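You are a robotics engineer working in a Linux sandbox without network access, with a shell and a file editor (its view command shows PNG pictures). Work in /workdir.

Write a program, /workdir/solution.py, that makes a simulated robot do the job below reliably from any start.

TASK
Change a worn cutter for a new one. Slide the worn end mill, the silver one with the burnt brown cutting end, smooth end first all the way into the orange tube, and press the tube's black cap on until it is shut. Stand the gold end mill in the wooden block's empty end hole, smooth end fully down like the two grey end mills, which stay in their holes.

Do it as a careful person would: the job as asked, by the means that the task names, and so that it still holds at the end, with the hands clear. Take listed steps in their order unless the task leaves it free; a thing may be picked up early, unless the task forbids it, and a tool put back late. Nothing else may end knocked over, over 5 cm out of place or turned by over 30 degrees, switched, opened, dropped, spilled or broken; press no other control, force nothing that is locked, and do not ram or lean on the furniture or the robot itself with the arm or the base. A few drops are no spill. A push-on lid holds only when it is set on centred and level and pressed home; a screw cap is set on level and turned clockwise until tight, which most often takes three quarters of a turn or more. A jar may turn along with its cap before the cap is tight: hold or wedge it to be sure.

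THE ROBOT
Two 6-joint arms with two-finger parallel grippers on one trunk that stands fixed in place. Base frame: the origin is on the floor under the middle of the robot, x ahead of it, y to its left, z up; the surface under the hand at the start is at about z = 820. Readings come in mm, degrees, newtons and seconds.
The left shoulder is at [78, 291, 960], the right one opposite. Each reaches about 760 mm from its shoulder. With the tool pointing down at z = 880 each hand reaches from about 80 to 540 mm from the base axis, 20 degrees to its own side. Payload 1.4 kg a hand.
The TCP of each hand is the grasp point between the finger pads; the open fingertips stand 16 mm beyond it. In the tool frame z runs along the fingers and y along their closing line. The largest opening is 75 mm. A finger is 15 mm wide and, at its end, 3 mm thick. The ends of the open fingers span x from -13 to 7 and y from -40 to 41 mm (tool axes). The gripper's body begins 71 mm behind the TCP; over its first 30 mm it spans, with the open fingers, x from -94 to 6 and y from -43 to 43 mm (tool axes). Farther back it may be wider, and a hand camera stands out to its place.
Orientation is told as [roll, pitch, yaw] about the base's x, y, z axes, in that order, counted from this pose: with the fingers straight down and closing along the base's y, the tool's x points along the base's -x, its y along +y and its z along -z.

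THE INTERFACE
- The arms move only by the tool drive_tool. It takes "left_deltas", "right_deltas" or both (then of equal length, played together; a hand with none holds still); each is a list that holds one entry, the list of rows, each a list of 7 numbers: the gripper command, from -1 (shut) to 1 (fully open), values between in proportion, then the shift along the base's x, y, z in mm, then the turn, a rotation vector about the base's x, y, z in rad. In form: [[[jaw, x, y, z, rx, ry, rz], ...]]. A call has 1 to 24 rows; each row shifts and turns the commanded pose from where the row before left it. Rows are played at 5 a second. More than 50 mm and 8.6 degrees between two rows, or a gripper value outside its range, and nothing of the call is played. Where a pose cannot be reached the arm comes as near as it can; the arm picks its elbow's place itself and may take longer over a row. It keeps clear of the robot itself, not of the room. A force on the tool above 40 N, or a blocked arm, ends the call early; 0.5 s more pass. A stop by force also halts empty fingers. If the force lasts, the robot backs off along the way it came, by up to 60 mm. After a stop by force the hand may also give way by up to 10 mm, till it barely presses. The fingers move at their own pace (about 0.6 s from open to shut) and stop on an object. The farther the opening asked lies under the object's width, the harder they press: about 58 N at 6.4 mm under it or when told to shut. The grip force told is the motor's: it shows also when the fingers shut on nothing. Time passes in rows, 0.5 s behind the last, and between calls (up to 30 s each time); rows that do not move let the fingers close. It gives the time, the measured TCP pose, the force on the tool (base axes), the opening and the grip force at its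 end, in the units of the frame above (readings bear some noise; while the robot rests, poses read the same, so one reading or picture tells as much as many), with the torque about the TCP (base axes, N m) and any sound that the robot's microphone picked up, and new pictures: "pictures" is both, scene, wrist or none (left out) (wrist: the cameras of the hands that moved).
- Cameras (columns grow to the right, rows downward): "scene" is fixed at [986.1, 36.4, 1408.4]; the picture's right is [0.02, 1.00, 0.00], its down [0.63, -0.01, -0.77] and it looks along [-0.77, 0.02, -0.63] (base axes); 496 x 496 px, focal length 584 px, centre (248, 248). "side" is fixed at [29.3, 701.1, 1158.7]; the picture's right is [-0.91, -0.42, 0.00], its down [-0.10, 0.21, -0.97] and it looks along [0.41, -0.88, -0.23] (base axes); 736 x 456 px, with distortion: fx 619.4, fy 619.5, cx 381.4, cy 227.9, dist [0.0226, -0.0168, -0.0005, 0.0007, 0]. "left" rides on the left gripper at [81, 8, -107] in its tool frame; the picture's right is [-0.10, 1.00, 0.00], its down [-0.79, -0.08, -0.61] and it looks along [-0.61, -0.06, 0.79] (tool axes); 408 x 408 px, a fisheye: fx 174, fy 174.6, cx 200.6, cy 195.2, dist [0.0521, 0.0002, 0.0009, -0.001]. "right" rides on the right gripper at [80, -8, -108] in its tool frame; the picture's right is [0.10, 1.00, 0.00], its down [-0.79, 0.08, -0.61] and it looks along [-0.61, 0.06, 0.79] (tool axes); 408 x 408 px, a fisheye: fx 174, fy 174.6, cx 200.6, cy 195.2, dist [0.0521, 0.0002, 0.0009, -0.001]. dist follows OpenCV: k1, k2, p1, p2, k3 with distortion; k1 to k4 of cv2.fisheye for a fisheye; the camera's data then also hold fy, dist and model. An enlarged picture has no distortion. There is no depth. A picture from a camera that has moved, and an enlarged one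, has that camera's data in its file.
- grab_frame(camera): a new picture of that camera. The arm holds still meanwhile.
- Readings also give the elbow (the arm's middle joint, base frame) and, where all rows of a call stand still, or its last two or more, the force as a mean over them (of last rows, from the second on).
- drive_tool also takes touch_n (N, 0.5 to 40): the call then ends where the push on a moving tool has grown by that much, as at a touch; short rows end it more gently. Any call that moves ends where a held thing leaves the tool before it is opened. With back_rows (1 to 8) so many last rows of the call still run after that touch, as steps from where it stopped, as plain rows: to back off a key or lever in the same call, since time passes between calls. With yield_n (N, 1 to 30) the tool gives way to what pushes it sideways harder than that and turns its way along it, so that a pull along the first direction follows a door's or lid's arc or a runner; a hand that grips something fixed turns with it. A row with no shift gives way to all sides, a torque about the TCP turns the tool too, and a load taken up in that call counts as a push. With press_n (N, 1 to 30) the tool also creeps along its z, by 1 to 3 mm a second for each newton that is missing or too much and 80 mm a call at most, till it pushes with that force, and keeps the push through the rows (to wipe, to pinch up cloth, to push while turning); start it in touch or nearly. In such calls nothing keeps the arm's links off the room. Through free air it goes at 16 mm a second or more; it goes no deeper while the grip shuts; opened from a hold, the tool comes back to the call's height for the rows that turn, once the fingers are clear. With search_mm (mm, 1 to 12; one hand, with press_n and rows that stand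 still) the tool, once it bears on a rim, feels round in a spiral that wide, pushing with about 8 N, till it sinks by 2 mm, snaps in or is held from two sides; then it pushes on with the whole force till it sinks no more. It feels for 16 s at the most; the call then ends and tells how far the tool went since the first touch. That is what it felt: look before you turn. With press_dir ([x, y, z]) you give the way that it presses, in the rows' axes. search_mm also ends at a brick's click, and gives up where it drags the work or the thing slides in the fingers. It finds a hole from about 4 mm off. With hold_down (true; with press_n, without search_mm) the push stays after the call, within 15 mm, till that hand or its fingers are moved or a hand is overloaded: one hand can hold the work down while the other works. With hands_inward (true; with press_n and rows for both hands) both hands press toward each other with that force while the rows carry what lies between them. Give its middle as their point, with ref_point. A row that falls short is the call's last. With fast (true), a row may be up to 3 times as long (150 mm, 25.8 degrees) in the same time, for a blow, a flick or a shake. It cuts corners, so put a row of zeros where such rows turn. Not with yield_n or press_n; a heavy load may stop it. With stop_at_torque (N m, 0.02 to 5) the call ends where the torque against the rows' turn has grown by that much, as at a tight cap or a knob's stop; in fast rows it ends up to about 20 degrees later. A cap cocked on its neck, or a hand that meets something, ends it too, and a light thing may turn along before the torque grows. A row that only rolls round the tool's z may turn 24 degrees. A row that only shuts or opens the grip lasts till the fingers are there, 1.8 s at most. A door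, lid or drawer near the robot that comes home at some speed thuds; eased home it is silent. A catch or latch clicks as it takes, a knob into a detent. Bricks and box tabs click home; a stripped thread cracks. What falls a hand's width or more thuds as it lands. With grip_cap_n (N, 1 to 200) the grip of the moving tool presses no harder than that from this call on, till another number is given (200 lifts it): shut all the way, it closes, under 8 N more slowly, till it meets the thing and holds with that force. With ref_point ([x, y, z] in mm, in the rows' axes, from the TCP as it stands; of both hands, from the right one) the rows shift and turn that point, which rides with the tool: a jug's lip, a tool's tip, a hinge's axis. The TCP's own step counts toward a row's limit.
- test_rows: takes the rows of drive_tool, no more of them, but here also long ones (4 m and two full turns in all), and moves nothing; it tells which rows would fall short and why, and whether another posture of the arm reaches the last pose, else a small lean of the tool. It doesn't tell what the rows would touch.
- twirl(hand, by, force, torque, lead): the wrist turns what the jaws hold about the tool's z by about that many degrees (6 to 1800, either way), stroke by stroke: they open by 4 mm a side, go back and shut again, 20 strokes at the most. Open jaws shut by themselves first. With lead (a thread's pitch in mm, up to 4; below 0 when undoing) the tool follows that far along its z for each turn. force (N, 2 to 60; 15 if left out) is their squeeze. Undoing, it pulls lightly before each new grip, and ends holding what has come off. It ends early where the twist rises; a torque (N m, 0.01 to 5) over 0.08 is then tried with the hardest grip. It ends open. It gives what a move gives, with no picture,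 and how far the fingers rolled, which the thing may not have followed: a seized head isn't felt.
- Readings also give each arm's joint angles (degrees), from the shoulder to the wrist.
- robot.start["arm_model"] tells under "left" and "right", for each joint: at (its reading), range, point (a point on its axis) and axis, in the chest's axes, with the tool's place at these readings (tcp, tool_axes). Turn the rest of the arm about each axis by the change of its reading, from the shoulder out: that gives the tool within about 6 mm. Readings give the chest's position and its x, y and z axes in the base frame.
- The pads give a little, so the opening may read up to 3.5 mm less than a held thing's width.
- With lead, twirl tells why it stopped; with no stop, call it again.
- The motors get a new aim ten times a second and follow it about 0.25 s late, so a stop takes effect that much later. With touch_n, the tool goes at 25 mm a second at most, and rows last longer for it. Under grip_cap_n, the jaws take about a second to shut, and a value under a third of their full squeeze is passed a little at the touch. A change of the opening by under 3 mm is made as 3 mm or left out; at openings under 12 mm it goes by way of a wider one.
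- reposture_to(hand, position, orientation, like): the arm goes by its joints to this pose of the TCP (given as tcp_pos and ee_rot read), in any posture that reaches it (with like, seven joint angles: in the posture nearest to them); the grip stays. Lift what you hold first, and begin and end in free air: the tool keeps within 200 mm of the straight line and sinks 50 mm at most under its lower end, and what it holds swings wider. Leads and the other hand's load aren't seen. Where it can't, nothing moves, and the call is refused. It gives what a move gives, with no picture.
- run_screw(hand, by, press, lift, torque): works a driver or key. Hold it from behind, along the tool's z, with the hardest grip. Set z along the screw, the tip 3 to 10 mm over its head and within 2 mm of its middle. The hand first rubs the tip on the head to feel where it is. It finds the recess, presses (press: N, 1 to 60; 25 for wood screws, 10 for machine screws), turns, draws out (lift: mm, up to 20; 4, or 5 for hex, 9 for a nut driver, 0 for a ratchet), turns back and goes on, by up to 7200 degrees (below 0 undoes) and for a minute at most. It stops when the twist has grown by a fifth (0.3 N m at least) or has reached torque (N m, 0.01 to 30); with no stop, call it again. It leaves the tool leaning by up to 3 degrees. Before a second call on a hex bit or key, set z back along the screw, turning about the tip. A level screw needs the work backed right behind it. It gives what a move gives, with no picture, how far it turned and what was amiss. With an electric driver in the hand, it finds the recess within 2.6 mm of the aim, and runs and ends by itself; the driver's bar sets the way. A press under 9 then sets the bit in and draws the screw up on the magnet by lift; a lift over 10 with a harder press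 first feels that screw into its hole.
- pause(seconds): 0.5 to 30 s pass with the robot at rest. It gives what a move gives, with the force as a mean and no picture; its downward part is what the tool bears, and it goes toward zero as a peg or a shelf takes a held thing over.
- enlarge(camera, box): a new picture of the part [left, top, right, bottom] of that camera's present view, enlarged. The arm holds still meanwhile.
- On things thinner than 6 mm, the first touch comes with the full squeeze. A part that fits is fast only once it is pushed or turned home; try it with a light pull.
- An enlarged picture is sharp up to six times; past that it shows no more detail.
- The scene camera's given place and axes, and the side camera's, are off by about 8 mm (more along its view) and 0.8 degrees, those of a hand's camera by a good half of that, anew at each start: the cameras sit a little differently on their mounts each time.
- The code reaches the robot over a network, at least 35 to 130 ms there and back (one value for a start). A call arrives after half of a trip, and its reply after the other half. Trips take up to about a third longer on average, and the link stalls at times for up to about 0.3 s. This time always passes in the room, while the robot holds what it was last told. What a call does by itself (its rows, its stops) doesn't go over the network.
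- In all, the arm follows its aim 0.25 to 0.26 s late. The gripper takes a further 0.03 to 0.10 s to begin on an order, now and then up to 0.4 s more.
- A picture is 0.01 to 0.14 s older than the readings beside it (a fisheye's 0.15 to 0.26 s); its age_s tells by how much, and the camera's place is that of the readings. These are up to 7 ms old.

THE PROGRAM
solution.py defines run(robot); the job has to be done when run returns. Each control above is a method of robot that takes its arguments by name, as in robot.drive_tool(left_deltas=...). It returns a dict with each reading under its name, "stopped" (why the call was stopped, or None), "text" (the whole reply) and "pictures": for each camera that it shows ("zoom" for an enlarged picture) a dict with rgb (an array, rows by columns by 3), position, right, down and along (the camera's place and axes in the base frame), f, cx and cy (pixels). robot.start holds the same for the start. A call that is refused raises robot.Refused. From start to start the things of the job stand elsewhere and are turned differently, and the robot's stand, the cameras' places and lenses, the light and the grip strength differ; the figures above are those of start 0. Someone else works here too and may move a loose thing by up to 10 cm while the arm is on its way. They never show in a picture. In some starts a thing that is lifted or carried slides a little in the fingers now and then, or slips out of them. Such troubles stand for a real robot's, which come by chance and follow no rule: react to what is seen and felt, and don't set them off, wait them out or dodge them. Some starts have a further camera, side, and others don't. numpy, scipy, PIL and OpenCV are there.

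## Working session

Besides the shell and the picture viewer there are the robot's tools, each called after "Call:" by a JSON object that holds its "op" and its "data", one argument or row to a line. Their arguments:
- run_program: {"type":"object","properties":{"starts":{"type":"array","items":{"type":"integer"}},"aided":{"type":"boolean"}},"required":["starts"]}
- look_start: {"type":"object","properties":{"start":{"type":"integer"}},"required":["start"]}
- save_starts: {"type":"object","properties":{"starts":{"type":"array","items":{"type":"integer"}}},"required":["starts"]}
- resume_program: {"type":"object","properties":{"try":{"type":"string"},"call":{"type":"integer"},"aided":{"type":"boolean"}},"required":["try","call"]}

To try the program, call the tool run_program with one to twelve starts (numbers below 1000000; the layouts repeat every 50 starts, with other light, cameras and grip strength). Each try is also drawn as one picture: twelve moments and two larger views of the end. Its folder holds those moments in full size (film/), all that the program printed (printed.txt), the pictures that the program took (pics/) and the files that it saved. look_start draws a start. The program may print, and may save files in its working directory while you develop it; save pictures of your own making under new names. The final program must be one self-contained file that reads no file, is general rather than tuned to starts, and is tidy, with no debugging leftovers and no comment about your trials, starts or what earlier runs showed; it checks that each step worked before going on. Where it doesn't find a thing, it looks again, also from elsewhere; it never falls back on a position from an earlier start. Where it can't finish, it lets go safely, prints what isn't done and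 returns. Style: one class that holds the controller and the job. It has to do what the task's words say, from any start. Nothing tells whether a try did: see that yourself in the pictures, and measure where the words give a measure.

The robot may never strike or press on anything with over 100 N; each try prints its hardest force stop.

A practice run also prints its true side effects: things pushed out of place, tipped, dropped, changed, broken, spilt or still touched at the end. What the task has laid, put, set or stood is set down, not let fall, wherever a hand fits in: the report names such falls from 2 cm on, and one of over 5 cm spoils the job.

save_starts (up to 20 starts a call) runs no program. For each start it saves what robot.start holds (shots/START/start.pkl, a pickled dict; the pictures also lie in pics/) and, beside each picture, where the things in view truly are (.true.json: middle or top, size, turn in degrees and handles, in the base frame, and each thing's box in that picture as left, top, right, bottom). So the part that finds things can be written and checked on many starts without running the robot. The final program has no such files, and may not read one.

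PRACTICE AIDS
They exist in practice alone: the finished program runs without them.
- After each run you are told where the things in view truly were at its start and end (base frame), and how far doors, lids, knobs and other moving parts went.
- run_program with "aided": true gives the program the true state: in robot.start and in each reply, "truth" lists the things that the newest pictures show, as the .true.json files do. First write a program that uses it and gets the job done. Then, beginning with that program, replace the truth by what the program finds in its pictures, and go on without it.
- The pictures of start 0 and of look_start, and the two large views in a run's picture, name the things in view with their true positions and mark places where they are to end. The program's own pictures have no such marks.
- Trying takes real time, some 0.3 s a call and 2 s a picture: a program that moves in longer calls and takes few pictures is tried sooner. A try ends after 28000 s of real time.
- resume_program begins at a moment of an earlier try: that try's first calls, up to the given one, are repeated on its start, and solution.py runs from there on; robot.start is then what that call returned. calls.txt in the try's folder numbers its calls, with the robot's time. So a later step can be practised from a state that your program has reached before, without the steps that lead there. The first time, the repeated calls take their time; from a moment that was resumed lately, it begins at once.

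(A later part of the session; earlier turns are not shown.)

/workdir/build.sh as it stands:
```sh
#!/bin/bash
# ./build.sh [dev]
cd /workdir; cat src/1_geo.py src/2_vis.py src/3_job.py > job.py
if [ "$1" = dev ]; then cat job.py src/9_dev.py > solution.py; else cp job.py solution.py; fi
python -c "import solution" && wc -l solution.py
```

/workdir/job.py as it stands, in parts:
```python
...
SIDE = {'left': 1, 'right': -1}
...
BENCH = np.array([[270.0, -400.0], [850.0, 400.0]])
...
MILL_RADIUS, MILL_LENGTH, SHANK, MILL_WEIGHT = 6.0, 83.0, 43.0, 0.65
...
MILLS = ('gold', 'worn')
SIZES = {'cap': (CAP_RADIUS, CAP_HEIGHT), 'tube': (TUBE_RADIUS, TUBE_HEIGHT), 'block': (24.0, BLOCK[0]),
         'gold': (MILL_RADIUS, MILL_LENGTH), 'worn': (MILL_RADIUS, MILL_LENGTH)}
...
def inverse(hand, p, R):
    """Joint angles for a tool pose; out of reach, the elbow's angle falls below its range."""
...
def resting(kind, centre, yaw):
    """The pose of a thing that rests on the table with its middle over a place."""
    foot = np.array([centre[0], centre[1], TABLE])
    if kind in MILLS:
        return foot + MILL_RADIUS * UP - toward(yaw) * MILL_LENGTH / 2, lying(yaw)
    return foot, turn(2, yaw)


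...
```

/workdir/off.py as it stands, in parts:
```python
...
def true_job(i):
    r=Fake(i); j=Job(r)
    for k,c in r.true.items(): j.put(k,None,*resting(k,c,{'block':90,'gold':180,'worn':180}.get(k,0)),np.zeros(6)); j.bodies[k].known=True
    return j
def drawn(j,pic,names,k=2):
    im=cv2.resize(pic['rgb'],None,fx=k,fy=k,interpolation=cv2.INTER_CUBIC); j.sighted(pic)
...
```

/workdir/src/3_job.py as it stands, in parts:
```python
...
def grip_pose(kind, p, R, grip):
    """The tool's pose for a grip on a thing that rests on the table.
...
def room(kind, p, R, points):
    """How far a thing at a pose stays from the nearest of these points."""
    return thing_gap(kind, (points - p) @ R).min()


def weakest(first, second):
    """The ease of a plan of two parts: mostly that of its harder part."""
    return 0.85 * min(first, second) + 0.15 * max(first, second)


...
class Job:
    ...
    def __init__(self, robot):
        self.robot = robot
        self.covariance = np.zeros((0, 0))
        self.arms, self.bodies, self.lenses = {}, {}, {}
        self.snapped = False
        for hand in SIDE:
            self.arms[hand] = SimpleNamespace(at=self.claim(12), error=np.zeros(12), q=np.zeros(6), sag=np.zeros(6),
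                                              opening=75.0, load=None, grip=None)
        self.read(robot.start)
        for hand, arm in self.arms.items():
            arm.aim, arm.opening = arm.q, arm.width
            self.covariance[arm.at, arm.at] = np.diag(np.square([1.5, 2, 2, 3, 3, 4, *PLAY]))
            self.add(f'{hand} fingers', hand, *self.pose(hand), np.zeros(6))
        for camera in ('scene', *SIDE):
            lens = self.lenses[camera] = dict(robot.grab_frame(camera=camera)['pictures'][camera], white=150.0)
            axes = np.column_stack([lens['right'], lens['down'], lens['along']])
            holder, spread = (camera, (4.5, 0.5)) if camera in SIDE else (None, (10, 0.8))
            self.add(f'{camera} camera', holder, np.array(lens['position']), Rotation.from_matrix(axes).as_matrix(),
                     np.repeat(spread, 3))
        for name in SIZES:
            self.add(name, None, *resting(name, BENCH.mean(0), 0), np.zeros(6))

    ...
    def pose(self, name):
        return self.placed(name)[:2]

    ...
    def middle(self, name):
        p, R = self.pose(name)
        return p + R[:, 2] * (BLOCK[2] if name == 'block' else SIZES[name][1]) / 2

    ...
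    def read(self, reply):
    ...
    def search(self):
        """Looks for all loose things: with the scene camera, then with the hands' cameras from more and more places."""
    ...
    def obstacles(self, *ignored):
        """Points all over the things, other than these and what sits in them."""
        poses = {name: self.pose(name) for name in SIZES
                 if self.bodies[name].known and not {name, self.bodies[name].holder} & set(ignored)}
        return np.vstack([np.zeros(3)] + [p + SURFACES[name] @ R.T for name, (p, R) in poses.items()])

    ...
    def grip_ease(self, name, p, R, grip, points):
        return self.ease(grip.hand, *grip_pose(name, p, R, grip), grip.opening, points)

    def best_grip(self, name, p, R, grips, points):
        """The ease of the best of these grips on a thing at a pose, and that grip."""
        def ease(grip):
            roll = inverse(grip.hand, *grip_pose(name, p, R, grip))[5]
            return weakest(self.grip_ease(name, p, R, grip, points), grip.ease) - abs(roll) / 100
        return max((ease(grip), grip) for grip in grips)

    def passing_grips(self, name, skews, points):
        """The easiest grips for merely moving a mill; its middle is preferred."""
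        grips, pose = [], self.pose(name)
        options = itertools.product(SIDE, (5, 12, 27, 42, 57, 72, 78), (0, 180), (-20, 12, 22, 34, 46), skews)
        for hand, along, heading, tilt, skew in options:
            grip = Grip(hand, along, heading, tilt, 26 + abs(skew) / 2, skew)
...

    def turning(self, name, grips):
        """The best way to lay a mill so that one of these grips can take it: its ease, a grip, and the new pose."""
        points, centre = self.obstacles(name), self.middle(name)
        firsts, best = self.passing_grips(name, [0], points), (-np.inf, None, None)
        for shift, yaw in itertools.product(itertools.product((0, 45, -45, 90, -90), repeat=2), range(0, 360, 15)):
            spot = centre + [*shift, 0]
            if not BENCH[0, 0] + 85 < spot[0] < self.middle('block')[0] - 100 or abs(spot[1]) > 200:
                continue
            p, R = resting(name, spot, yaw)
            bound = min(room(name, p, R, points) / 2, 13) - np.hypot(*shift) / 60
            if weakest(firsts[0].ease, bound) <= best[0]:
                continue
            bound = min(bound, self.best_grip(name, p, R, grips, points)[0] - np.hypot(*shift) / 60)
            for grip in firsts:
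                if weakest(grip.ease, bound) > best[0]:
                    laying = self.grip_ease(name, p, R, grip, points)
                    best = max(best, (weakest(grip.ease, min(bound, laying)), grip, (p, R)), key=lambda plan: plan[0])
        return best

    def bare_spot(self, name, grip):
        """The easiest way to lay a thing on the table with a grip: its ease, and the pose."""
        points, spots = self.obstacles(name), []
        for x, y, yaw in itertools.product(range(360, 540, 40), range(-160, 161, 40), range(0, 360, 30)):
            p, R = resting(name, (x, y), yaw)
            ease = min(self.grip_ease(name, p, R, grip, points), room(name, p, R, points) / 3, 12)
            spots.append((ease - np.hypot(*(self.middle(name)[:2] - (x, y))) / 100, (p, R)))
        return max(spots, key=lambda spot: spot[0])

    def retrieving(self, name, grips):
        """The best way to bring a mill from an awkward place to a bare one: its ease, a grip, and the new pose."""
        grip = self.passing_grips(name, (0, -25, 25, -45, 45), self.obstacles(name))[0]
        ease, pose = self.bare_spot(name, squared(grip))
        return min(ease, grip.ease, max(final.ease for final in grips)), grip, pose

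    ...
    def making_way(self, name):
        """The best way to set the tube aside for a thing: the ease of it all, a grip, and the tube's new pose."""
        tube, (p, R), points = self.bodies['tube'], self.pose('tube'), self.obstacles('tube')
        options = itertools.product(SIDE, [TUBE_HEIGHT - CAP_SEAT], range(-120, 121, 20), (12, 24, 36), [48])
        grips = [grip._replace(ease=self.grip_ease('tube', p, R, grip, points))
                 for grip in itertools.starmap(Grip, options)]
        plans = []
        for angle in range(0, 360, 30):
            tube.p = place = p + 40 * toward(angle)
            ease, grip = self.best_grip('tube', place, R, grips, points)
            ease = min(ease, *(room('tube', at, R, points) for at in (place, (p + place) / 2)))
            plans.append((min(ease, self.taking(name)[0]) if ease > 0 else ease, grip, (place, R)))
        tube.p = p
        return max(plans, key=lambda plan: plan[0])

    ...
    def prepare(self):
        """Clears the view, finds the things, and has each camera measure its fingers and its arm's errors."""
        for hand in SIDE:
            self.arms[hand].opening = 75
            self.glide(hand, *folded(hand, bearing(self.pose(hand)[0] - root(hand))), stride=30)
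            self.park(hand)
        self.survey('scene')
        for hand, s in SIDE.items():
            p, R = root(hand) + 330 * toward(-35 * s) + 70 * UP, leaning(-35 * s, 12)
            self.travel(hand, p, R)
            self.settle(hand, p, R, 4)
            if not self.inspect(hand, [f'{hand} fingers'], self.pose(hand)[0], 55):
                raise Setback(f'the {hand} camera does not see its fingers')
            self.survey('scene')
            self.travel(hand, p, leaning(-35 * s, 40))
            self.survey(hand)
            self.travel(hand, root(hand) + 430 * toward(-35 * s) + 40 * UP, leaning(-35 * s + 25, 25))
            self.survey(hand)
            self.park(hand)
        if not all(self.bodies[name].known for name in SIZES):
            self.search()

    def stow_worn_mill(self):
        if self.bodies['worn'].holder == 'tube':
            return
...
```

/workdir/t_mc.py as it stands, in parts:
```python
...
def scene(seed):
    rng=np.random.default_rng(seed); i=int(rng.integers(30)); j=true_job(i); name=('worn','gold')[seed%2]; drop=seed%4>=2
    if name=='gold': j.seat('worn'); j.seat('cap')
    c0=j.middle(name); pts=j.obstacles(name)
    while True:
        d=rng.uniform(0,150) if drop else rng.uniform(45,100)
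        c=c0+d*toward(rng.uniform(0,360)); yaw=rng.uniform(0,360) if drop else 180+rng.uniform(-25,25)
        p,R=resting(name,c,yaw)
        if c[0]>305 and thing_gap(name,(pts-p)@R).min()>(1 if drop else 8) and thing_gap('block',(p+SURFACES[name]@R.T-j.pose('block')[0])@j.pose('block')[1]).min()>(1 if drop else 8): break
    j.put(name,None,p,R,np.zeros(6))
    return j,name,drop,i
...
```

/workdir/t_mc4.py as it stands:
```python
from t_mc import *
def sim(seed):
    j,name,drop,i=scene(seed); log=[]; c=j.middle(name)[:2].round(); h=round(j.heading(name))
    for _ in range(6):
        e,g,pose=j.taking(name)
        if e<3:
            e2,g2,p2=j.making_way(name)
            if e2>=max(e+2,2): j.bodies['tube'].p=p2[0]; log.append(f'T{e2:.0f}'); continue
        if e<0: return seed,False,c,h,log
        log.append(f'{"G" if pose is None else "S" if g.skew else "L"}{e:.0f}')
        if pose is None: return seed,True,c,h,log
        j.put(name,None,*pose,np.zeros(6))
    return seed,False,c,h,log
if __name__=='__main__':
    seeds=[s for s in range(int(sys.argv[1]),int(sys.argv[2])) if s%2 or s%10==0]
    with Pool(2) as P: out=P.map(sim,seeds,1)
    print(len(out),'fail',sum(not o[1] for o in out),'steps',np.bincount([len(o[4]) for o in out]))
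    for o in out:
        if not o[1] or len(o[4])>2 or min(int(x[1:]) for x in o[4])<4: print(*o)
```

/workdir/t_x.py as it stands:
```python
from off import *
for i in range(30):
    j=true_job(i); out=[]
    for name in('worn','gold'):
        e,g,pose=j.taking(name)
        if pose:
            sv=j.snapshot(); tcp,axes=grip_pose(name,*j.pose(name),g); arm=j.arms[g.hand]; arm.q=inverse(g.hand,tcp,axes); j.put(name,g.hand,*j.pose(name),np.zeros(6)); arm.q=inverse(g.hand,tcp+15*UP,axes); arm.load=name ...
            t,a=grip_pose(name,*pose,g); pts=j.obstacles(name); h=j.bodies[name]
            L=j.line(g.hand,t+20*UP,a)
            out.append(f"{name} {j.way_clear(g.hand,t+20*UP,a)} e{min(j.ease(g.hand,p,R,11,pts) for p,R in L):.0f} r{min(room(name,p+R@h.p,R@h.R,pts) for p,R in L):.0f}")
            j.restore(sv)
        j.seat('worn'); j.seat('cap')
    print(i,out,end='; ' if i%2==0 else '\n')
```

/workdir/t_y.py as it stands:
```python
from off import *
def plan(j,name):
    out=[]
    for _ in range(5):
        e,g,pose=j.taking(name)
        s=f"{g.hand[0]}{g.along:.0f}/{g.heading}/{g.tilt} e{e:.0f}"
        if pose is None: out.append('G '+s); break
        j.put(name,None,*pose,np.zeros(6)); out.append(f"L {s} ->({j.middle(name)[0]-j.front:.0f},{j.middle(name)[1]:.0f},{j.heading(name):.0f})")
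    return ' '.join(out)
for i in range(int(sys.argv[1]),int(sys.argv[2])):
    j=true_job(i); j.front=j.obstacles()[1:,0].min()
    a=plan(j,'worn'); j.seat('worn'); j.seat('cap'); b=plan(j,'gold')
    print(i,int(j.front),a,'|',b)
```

View /workdir/runs/038_start31/film.png

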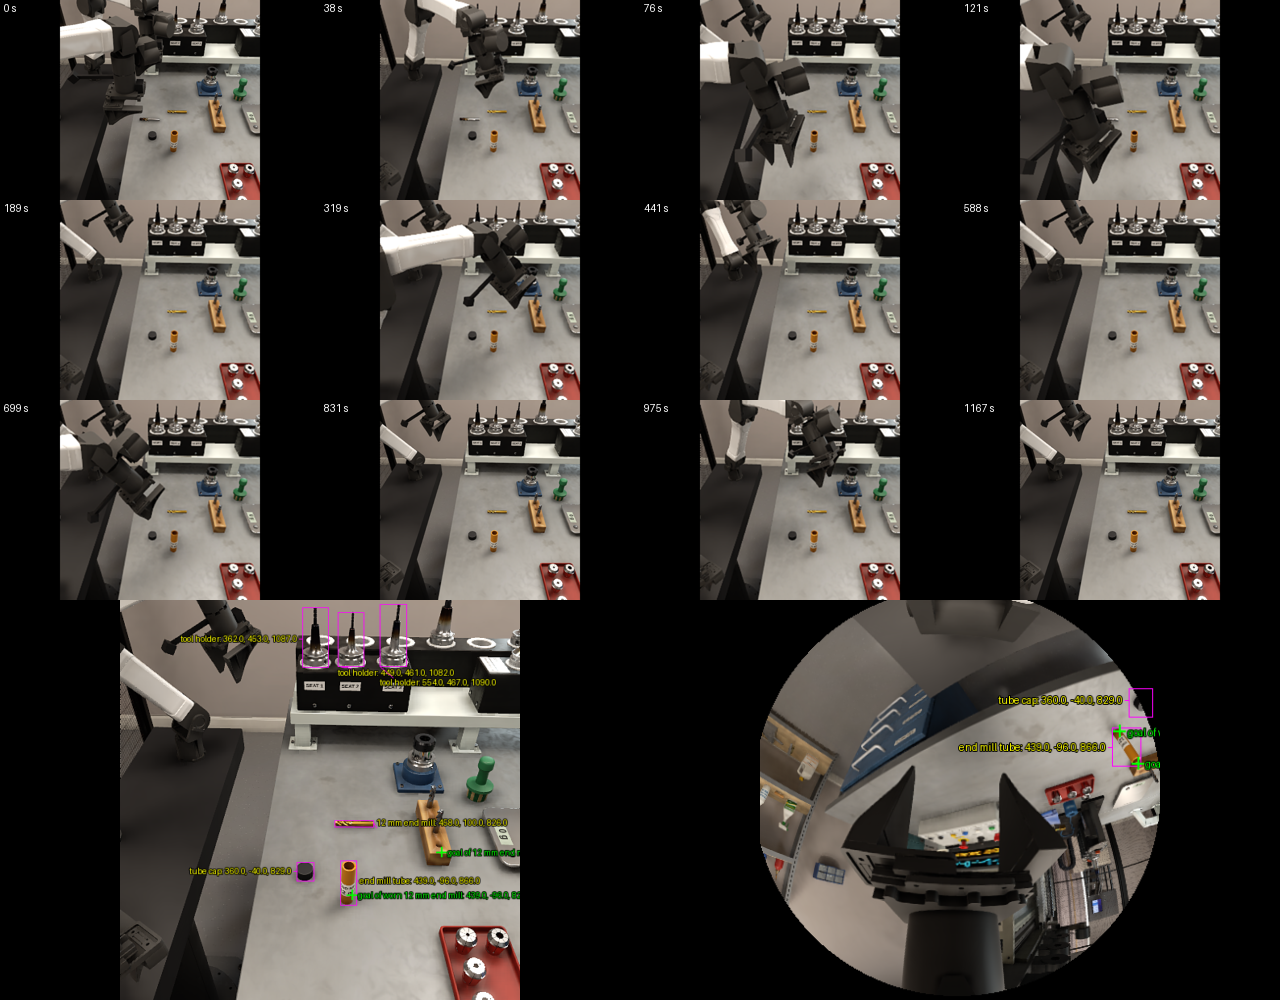

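```bash
cd /workdir && export OMP_NUM_THREADS=1 && python - <<'E'
s=open('src/3_job.py').read()
def rep(a,b):
    global s
    assert s.count(a)==1,(a,s.count(a)); s=s.replace(a,b)
rep("""        self.snapped = False
        for hand in SIDE:
            self.arms[hand] = Simple""","""        self.snapped, self.front = False, BENCH[0, 0]
        for hand in SIDE:
            self.arms[hand] = Simple""")
rep('''        """The ease of the best of these grips on a thing at a pose, and that grip."""
        def ease(grip):
            roll = inverse(grip.hand, *grip_pose(name, p, R, grip))[5]
            return weakest(self.grip_ease(name, p, R, grip, points), grip.ease) - abs(roll) / 100
        return max((ease(grip), grip) for grip in grips)
''','''        """The ease of the best of these grips on a thing at a pose, and that grip.

        Near the bench's edge it counts for less, since a mill that slips there may roll off."""
        def rating(grip):
            roll = inverse(grip.hand, *grip_pose(name, p, R, grip))[5]
            return weakest(self.grip_ease(name, p, R, grip, points), grip.ease) - abs(roll) / 100
        ease, grip = max((rating(grip), grip) for grip in grips)
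        if name in MILLS and ease > 0:
            ease *= np.interp(p[0] + R[0, 2] * MILL_LENGTH / 2 - self.front, [40, 130], [0.35, 1])
        return ease, grip
''')
rep("""        for shift, yaw in itertools.product(itertools.product((0, 45, -45, 90, -90), repeat=2), range(0, 360, 15)):
            spot = centre + [*shift, 0]
            if not BENCH[0, 0] + 85 < spot[0] < self.middle('block')[0] - 100 or abs(spot[1]) > 200:
""","""        for *shift, yaw in itertools.product((0, 45, -45, 90, -90, 135), (0, 45, -45, 90, -90), range(0, 360, 15)):
            spot = centre + [*shift, 0]
            if not self.front + 60 < spot[0] < self.middle('block')[0] - 100 or abs(spot[1]) > 200:
""")
rep("""itertools.product(range(360, 540, 40), range(-160, 161, 40), range(0, 360, 30)):""",
"""itertools.product(self.front + np.arange(90, 220, 30), range(-160, 161, 40), range(0, 360, 30)):""")
rep("""            ease = min(ease, *(room('tube', at, R, points) for at in (place, (p + place) / 2)))
""","""            ease = min(ease, place[0] - self.front - 15, *(room('tube', at, R, points) for at in (place, (p + place) / 2)))
""")
rep("""        if not all(self.bodies[name].known for name in SIZES):
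            self.search()
""","""        if not all(self.bodies[name].known for name in SIZES):
            self.search()
        # The bench is taken to begin where the nearest thing does.
        self.front = self.obstacles()[1:, 0].min()
""")
open('src/3_job.py','w').write(s)
s=open('off.py').read()
s=s.replace("j.bodies[k].known=True\n    return j","j.bodies[k].known=True\n    j.front=j.obstacles()[1:,0].min()\n    return j")
open('off.py','w').write(s)
E
./build.sh dev; (python t_y.py 0 15 > /tmp/a.txt & python t_y.py 15 30 > /tmp/b.txt; wait; cat /tmp/a.txt /tmp/b.txt)
```

```text
1748 solution.py
0 302 L r42/180/34 e12 ->(132,10,-75) G r80/0/-30 e14 | L l42/180/34 e10 ->(112,105,165) G r75/0/-20 e11
1 301 L l42/180/22 e10 ->(86,0,150) G r80/0/-30 e10 | L l42/180/22 e13 ->(158,50,150) G r75/0/-25 e12
2 402 L l42/180/34 e11 ->(132,55,90) G l80/0/-20 e11 | L l42/180/34 e9 ->(156,150,-135) G l75/0/-20 e8
3 302 L l42/180/12 e12 ->(132,55,150) G r80/0/-30 e14 | L l42/180/22 e11 ->(156,105,165) G r75/0/-25 e11
4 402 L l42/180/34 e11 ->(132,5,150) G r80/0/-25 e11 | L l42/180/34 e9 ->(156,100,-135) G l75/0/-20 e8
5 402 L l42/180/34 e11 ->(132,5,150) G r80/0/-25 e11 | L l42/180/34 e9 ->(156,100,-135) G l75/0/-20 e8
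6 402 L l42/180/34 e9 ->(86,140,-135) G l80/0/-30 e9 | L l57/180/34 e8 ->(156,100,90) G l75/0/-20 e7
7 352 L l42/180/34 e9 ->(86,50,150) G r80/0/-25 e9 | L l72/180/34 e9 ->(112,100,165) G r75/0/-20 e9
8 352 L l42/180/22 e12 ->(131,5,150) G r80/0/-30 e14 | L l42/180/34 e11 ->(156,10,150) G r75/0/-20 e12
9 352 L r42/180/34 e12 ->(132,-40,-90) G r80/0/-30 e14 | L l42/180/34 e10 ->(110,100,165) G r75/0/-20 e9
10 352 L l42/180/22 e12 ->(131,5,150) G r80/0/-30 e14 | L l42/180/34 e11 ->(155,10,150) G r75/0/-20 e12
11 401 L l42/180/34 e11 ->(132,-45,150) G r80/0/-30 e12 | L l57/180/34 e8 ->(112,5,150) G r75/0/-20 e8
12 402 L l42/180/34 e11 ->(132,5,150) G r80/0/-25 e11 | L l42/180/34 e9 ->(156,100,-135) G l75/0/-20 e8
13 352 L r72/180/34 e11 ->(132,5,-75) G r80/0/-20 e14 | L l42/180/22 e9 ->(112,100,165) G r75/0/-20 e9
14 301 L r42/180/22 e12 ->(132,-90,-90) G r80/0/-30 e14 | L l72/180/34 e12 ->(158,50,150) G r75/0/-25 e12
15 302 L l42/180/22 e12 ->(132,100,165) G r80/0/-20 e13 | L l42/180/22 e11 ->(156,105,165) G r75/0/-25 e11
16 302 L l42/180/12 e12 ->(132,5,150) G r80/0/-30 e14 | L l42/180/22 e12 ->(156,100,165) G r75/0/-25 e12
17 302 L r42/180/22 e12 ->(132,-40,-75) G r80/0/-30 e14 | L l78/180/34 e6 ->(156,100,165) G r75/0/-25 e11
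18 352 L l42/180/34 e9 ->(86,50,150) G r80/0/-25 e9 | L l42/180/34 e10 ->(110,100,165) G r75/0/-20 e9
19 351 L l42/180/22 e12 ->(131,-45,150) G r80/0/-30 e14 | L l42/180/34 e11 ->(157,5,150) G r75/0/-30 e11
20 352 L l72/180/46 e6 ->(176,55,90) G l80/0/-20 e11 | L l42/180/22 e9 ->(156,105,90) G l75/0/-20 e8
21 402 L l42/180/34 e11 ->(132,55,90) G l80/0/-20 e11 | L l42/180/34 e9 ->(156,150,-135) G l75/0/-20 e8
22 402 L l42/180/34 e9 ->(86,140,-135) G l80/0/-30 e9 | L l78/180/34 e7 ->(156,100,90) G l75/0/-20 e6
23 352 L r78/180/34 e7 ->(132,5,-75) G r80/0/-20 e14 | L l42/180/22 e9 ->(156,100,90) G l75/0/-20 e8
24 352 L l42/180/22 e12 ->(131,5,150) G r80/0/-30 e14 | L l42/180/34 e11 ->(156,10,150) G r75/0/-20 e12
25 352 L l5/180/12 e6 ->(132,55,75) G l80/0/-25 e8 | L l42/180/22 e9 ->(156,105,90) G l75/0/-20 e8
26 402 L l42/180/34 e9 ->(132,5,150) G r80/0/-25 e11 | L l42/180/34 e9 ->(156,100,90) G l75/0/-20 e8
27 302 L l42/180/12 e12 ->(132,5,150) G r80/0/-30 e14 | L l42/180/22 e12 ->(156,100,165) G r75/0/-25 e12
28 302 L l42/180/12 e12 ->(132,5,150) G r80/0/-30 e14 | L l42/180/22 e12 ->(156,100,165) G r75/0/-25 e12
29 302 L l42/180/34 e12 ->(132,50,165) G r80/0/-30 e12 | L l42/180/22 e12 ->(156,100,165) G r75/0/-25 e12
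```

```bash
cd /workdir && export OMP_NUM_THREADS=1 && python t_x.py; awk 'length>120{print FILENAME": "FNR}' src/*.py | grep -v 9_
```

```text
0 ['worn False e14 r-0', 'gold True e15 r27']; 1 ['worn True e15 r46', 'gold True e15 r74']
2 ['worn True e11 r33', 'gold True e15 r74']; 3 ['worn True e15 r50', 'gold True e15 r81']
4 ['worn True e15 r50', 'gold False e-50 r74']; 5 ['worn True e15 r50', 'gold False e-50 r74']
6 ['worn False e15 r13', 'gold False e-50 r65']; 7 ['worn True e15 r21', 'gold True e15 r62']
8 ['worn True e15 r50', 'gold True e15 r75']; 9 ['worn False e14 r-0', 'gold True e15 r44']
10 ['worn True e15 r50', 'gold True e15 r75']; 11 ['worn True e11 r50', 'gold True e15 r98']
12 ['worn True e15 r50', 'gold False e-50 r74']; 13 ['worn False e-7 r-2', 'gold True e14 r80']
14 ['worn False e14 r-0', 'gold True e15 r31']; 15 ['worn True e15 r37', 'gold True e15 r81']
16 ['worn True e11 r50', 'gold True e15 r80']; 17 ['worn False e10 r-0', 'gold True e13 r31']
18 ['worn True e15 r36', 'gold True e15 r93']; 19 ['worn True e8 r50', 'gold True e15 r75']
20 ['worn False e-0 r14', 'gold True e12 r75']; 21 ['worn True e11 r33', 'gold True e15 r74']
22 ['worn False e15 r13', 'gold False e6 r15']; 23 ['worn False e-7 r-2', 'gold True e12 r74']
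24 ['worn True e15 r50', 'gold True e15 r75']; 25 ['worn False e3 r17', 'gold True e12 r75']
26 ['worn True e14 r20', 'gold False e-53 r75']; 27 ['worn True e11 r50', 'gold True e15 r80']
28 ['worn True e10 r50', 'gold True e15 r80']; 29 ['worn True e15 r37', 'gold True e15 r80']
src/3_job.py: 749
src/3_job.py: 781
```

```bash
cd /workdir && export OMP_NUM_THREADS=1 && python - <<'E'
s=open('src/3_job.py').read()
def rep(a,b):
    global s
    assert s.count(a)==1,(a,s.count(a)); s=s.replace(a,b)
i=s.index("    def turning(self"); k=s.index("    def retrieving(self")
s=s[:i]+'''    def turning(self, name, grips):
        """The best way to lay a mill so that one of these grips can take it: its ease, a grip, and the new pose."""
        points, centre, heading = self.obstacles(name), self.middle(name), self.heading(name)
        firsts, best = self.passing_grips(name, [0], points), (-np.inf, None, None)
        for x, y, swing in itertools.product((0, 45, -45, 90, -90, 135), (0, 45, -45, 90, -90), range(-165, 181, 15)):
            if not self.front + 60 < centre[0] + x < self.middle('block')[0] - 100 or abs(centre[1] + y) > 200:
                continue
            *way, (p, R) = (resting(name, centre + [t * x, t * y, 0], heading + t * swing) for t in (0.35, 0.7, 1))
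            cost = np.hypot(x, y) / 60 + 3 * any(room(name, *pose, points) < 18 for pose in way)
            bound = min(room(name, p, R, points) / 2, 13) - cost
            if weakest(firsts[0].ease, bound) <= best[0]:
                continue
            bound = min(bound, self.best_grip(name, p, R, grips, points)[0] - cost)
            for grip in firsts:
                if weakest(grip.ease, bound) > best[0]:
                    laying = self.grip_ease(name, p, R, grip, points)
                    best = max(best, (weakest(grip.ease, min(bound, laying)), grip, (p, R)), key=lambda plan: plan[0])
        return best

    def bare_spot(self, name, grip):
        """The easiest way to lay a thing on the table with a grip: its ease, and the pose."""
        points, spots = self.obstacles(name), []
        for x, y, yaw in itertools.product(range(90, 220, 30), range(-160, 161, 40), range(0, 360, 30)):
            spot = (self.front + x, y)
            p, R = resting(name, spot, yaw)
            ease = min(self.grip_ease(name, p, R, grip, points), room(name, p, R, points) / 3, 12)
            spots.append((ease - np.hypot(*(self.middle(name)[:2] - spot)) / 100, (p, R)))
        return max(spots, key=lambda spot: spot[0])

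'''+s[k:]
rep("""            ease = min(ease, place[0] - self.front - 15, *(room('tube', at, R, points) for at in (place, (p + place) / 2)))
""","""            gaps = [room('tube', at, R, points) for at in (place, (p + place) / 2)]
            ease = min(ease, *gaps, place[0] - self.front - 15)
""")
open('src/3_job.py','w').write(s)
E
./build.sh dev; awk 'length>120{print FILENAME": "FNR}' src/*.py | grep -v 9_; (python t_y.py 0 30 > /tmp/a.txt & python t_x.py > /tmp/b.txt; wait; cat /tmp/a.txt /tmp/b.txt)
```

```text
1750 solution.py
0 302 L l42/180/12 e10 ->(86,100,165) G r80/0/-30 e9 | L l42/180/34 e10 ->(112,105,165) G r75/0/-20 e11
1 301 L l42/180/22 e10 ->(86,0,150) G r80/0/-30 e10 | L l42/180/22 e13 ->(158,50,150) G r75/0/-25 e12
2 402 L l42/180/34 e11 ->(132,55,90) G l80/0/-20 e11 | L l42/180/34 e9 ->(156,150,-135) G l75/0/-20 e8
3 302 L l42/180/12 e12 ->(132,55,150) G r80/0/-30 e14 | L l42/180/22 e11 ->(156,105,165) G r75/0/-25 e11
4 402 L l42/180/34 e11 ->(132,5,150) G r80/0/-25 e11 | L l42/180/34 e9 ->(156,100,-135) G l75/0/-20 e8
5 402 L l42/180/34 e11 ->(132,5,150) G r80/0/-25 e11 | L l42/180/34 e9 ->(156,100,-135) G l75/0/-20 e8
6 402 L l42/180/34 e7 ->(86,95,90) G l80/0/-20 e7 | L l57/180/34 e8 ->(156,100,90) G l75/0/-20 e7
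7 352 L l42/180/34 e9 ->(86,50,150) G r80/0/-25 e9 | L l72/180/34 e9 ->(112,100,165) G r75/0/-20 e9
8 352 L l42/180/22 e12 ->(131,5,150) G r80/0/-30 e14 | L l42/180/34 e11 ->(156,10,150) G r75/0/-20 e12
9 352 L l42/180/34 e11 ->(131,5,150) G r80/0/-30 e14 | L l42/180/34 e10 ->(110,100,165) G r75/0/-20 e9
10 352 L l42/180/22 e12 ->(131,5,150) G r80/0/-30 e14 | L l42/180/34 e11 ->(155,10,150) G r75/0/-20 e12
11 401 L l42/180/34 e11 ->(132,-45,150) G r80/0/-30 e12 | L l57/180/34 e8 ->(112,5,150) G r75/0/-20 e8
12 402 L l42/180/34 e11 ->(132,5,150) G r80/0/-25 e11 | L l42/180/34 e9 ->(156,100,-135) G l75/0/-20 e8
13 352 L r72/180/34 e9 ->(132,5,-75) G r80/0/-20 e14 | L l42/180/22 e9 ->(112,100,165) G r75/0/-20 e9
14 301 L l42/180/22 e10 ->(86,0,150) G r80/0/-30 e10 | L l72/180/34 e12 ->(158,50,150) G r75/0/-25 e12
15 302 L l42/180/22 e12 ->(132,100,165) G r80/0/-20 e13 | L l42/180/22 e11 ->(156,105,165) G r75/0/-25 e11
16 302 L l42/180/12 e12 ->(132,5,150) G r80/0/-30 e14 | L l42/180/22 e12 ->(156,100,165) G r75/0/-25 e12
17 302 L l42/180/22 e10 ->(86,50,165) G r80/0/-30 e9 | L l78/180/34 e6 ->(156,100,165) G r75/0/-25 e11
18 352 L l42/180/34 e9 ->(86,50,150) G r80/0/-25 e9 | L l42/180/34 e10 ->(110,100,165) G r75/0/-20 e9
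19 351 L l42/180/22 e12 ->(131,-45,150) G r80/0/-30 e14 | L l42/180/34 e11 ->(157,5,150) G r75/0/-30 e11
20 352 L l72/180/46 e6 ->(176,55,90) G l80/0/-20 e11 | L l42/180/22 e9 ->(156,105,90) G l75/0/-20 e8
21 402 L l42/180/34 e11 ->(132,55,90) G l80/0/-20 e11 | L l42/180/34 e9 ->(156,150,-135) G l75/0/-20 e8
22 402 L l42/180/34 e7 ->(86,95,90) G l80/0/-20 e7 | L l78/180/34 e7 ->(156,100,90) G l75/0/-20 e6
23 352 L r78/180/34 e6 ->(132,5,-75) G r80/0/-20 e14 | L l42/180/22 e9 ->(156,100,90) G l75/0/-20 e8
24 352 L l42/180/22 e12 ->(131,5,150) G r80/0/-30 e14 | L l42/180/34 e11 ->(156,10,150) G r75/0/-20 e12
25 352 L l5/180/12 e6 ->(132,55,75) G l80/0/-25 e8 | L l42/180/22 e9 ->(156,105,90) G l75/0/-20 e8
26 402 L l42/180/34 e9 ->(132,5,150) G r80/0/-25 e11 | L l42/180/34 e9 ->(156,100,90) G l75/0/-20 e8
27 302 L l42/180/12 e12 ->(132,5,150) G r80/0/-30 e14 | L l42/180/22 e12 ->(156,100,165) G r75/0/-25 e12
28 302 L l42/180/12 e12 ->(132,5,150) G r80/0/-30 e14 | L l42/180/22 e12 ->(156,100,165) G r75/0/-25 e12
29 302 L l42/180/34 e12 ->(132,50,165) G r80/0/-30 e12 | L l42/180/22 e12 ->(156,100,165) G r75/0/-25 e12
0 ['worn True e15 r46', 'gold True e15 r27']; 1 ['worn True e15 r46', 'gold True e15 r74']
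2 ['worn True e11 r33', 'gold True e15 r74']; 3 ['worn True e15 r50', 'gold True e15 r81']
4 ['worn True e15 r50', 'gold False e-50 r74']; 5 ['worn True e15 r50', 'gold False e-50 r74']
6 ['worn True e14 r26', 'gold False e-50 r65']; 7 ['worn True e15 r21', 'gold True e15 r62']
8 ['worn True e15 r50', 'gold True e15 r75']; 9 ['worn True e14 r27', 'gold True e15 r44']
10 ['worn True e15 r50', 'gold True e15 r75']; 11 ['worn True e11 r50', 'gold True e15 r98']
12 ['worn True e15 r50', 'gold False e-50 r74']; 13 ['worn False e-7 r-2', 'gold True e14 r80']
14 ['worn True e15 r32', 'gold True e15 r31']; 15 ['worn True e15 r37', 'gold True e15 r81']
16 ['worn True e11 r50', 'gold True e15 r80']; 17 ['worn True e15 r23', 'gold True e13 r31']
18 ['worn True e15 r36', 'gold True e15 r93']; 19 ['worn True e8 r50', 'gold True e15 r75']
20 ['worn False e-0 r14', 'gold True e12 r75']; 21 ['worn True e11 r33', 'gold True e15 r74']
22 ['worn True e14 r26', 'gold False e6 r15']; 23 ['worn False e-7 r-2', 'gold True e12 r74']
24 ['worn True e15 r50', 'gold True e15 r75']; 25 ['worn False e3 r17', 'gold True e12 r75']
26 ['worn True e14 r20', 'gold False e-53 r75']; 27 ['worn True e11 r50', 'gold True e15 r80']
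28 ['worn True e10 r50', 'gold True e15 r80']; 29 ['worn True e15 r37', 'gold True e15 r80']
```

```bash
cd /workdir && export OMP_NUM_THREADS=1 && sed -i 's/c\[0\]>305/c[0]>j.front+5/' t_mc.py && mkdir -p /tmp/mc && cp job.py off.py t_mc.py t_mc4.py /tmp/mc/ && ln -sfn /workdir/shots /tmp/mc/shots && cd /tmp/mc && (nohup python t_mc4.py 0 700 > out.txt 2>&1 &)
```

```text
(no output)
```

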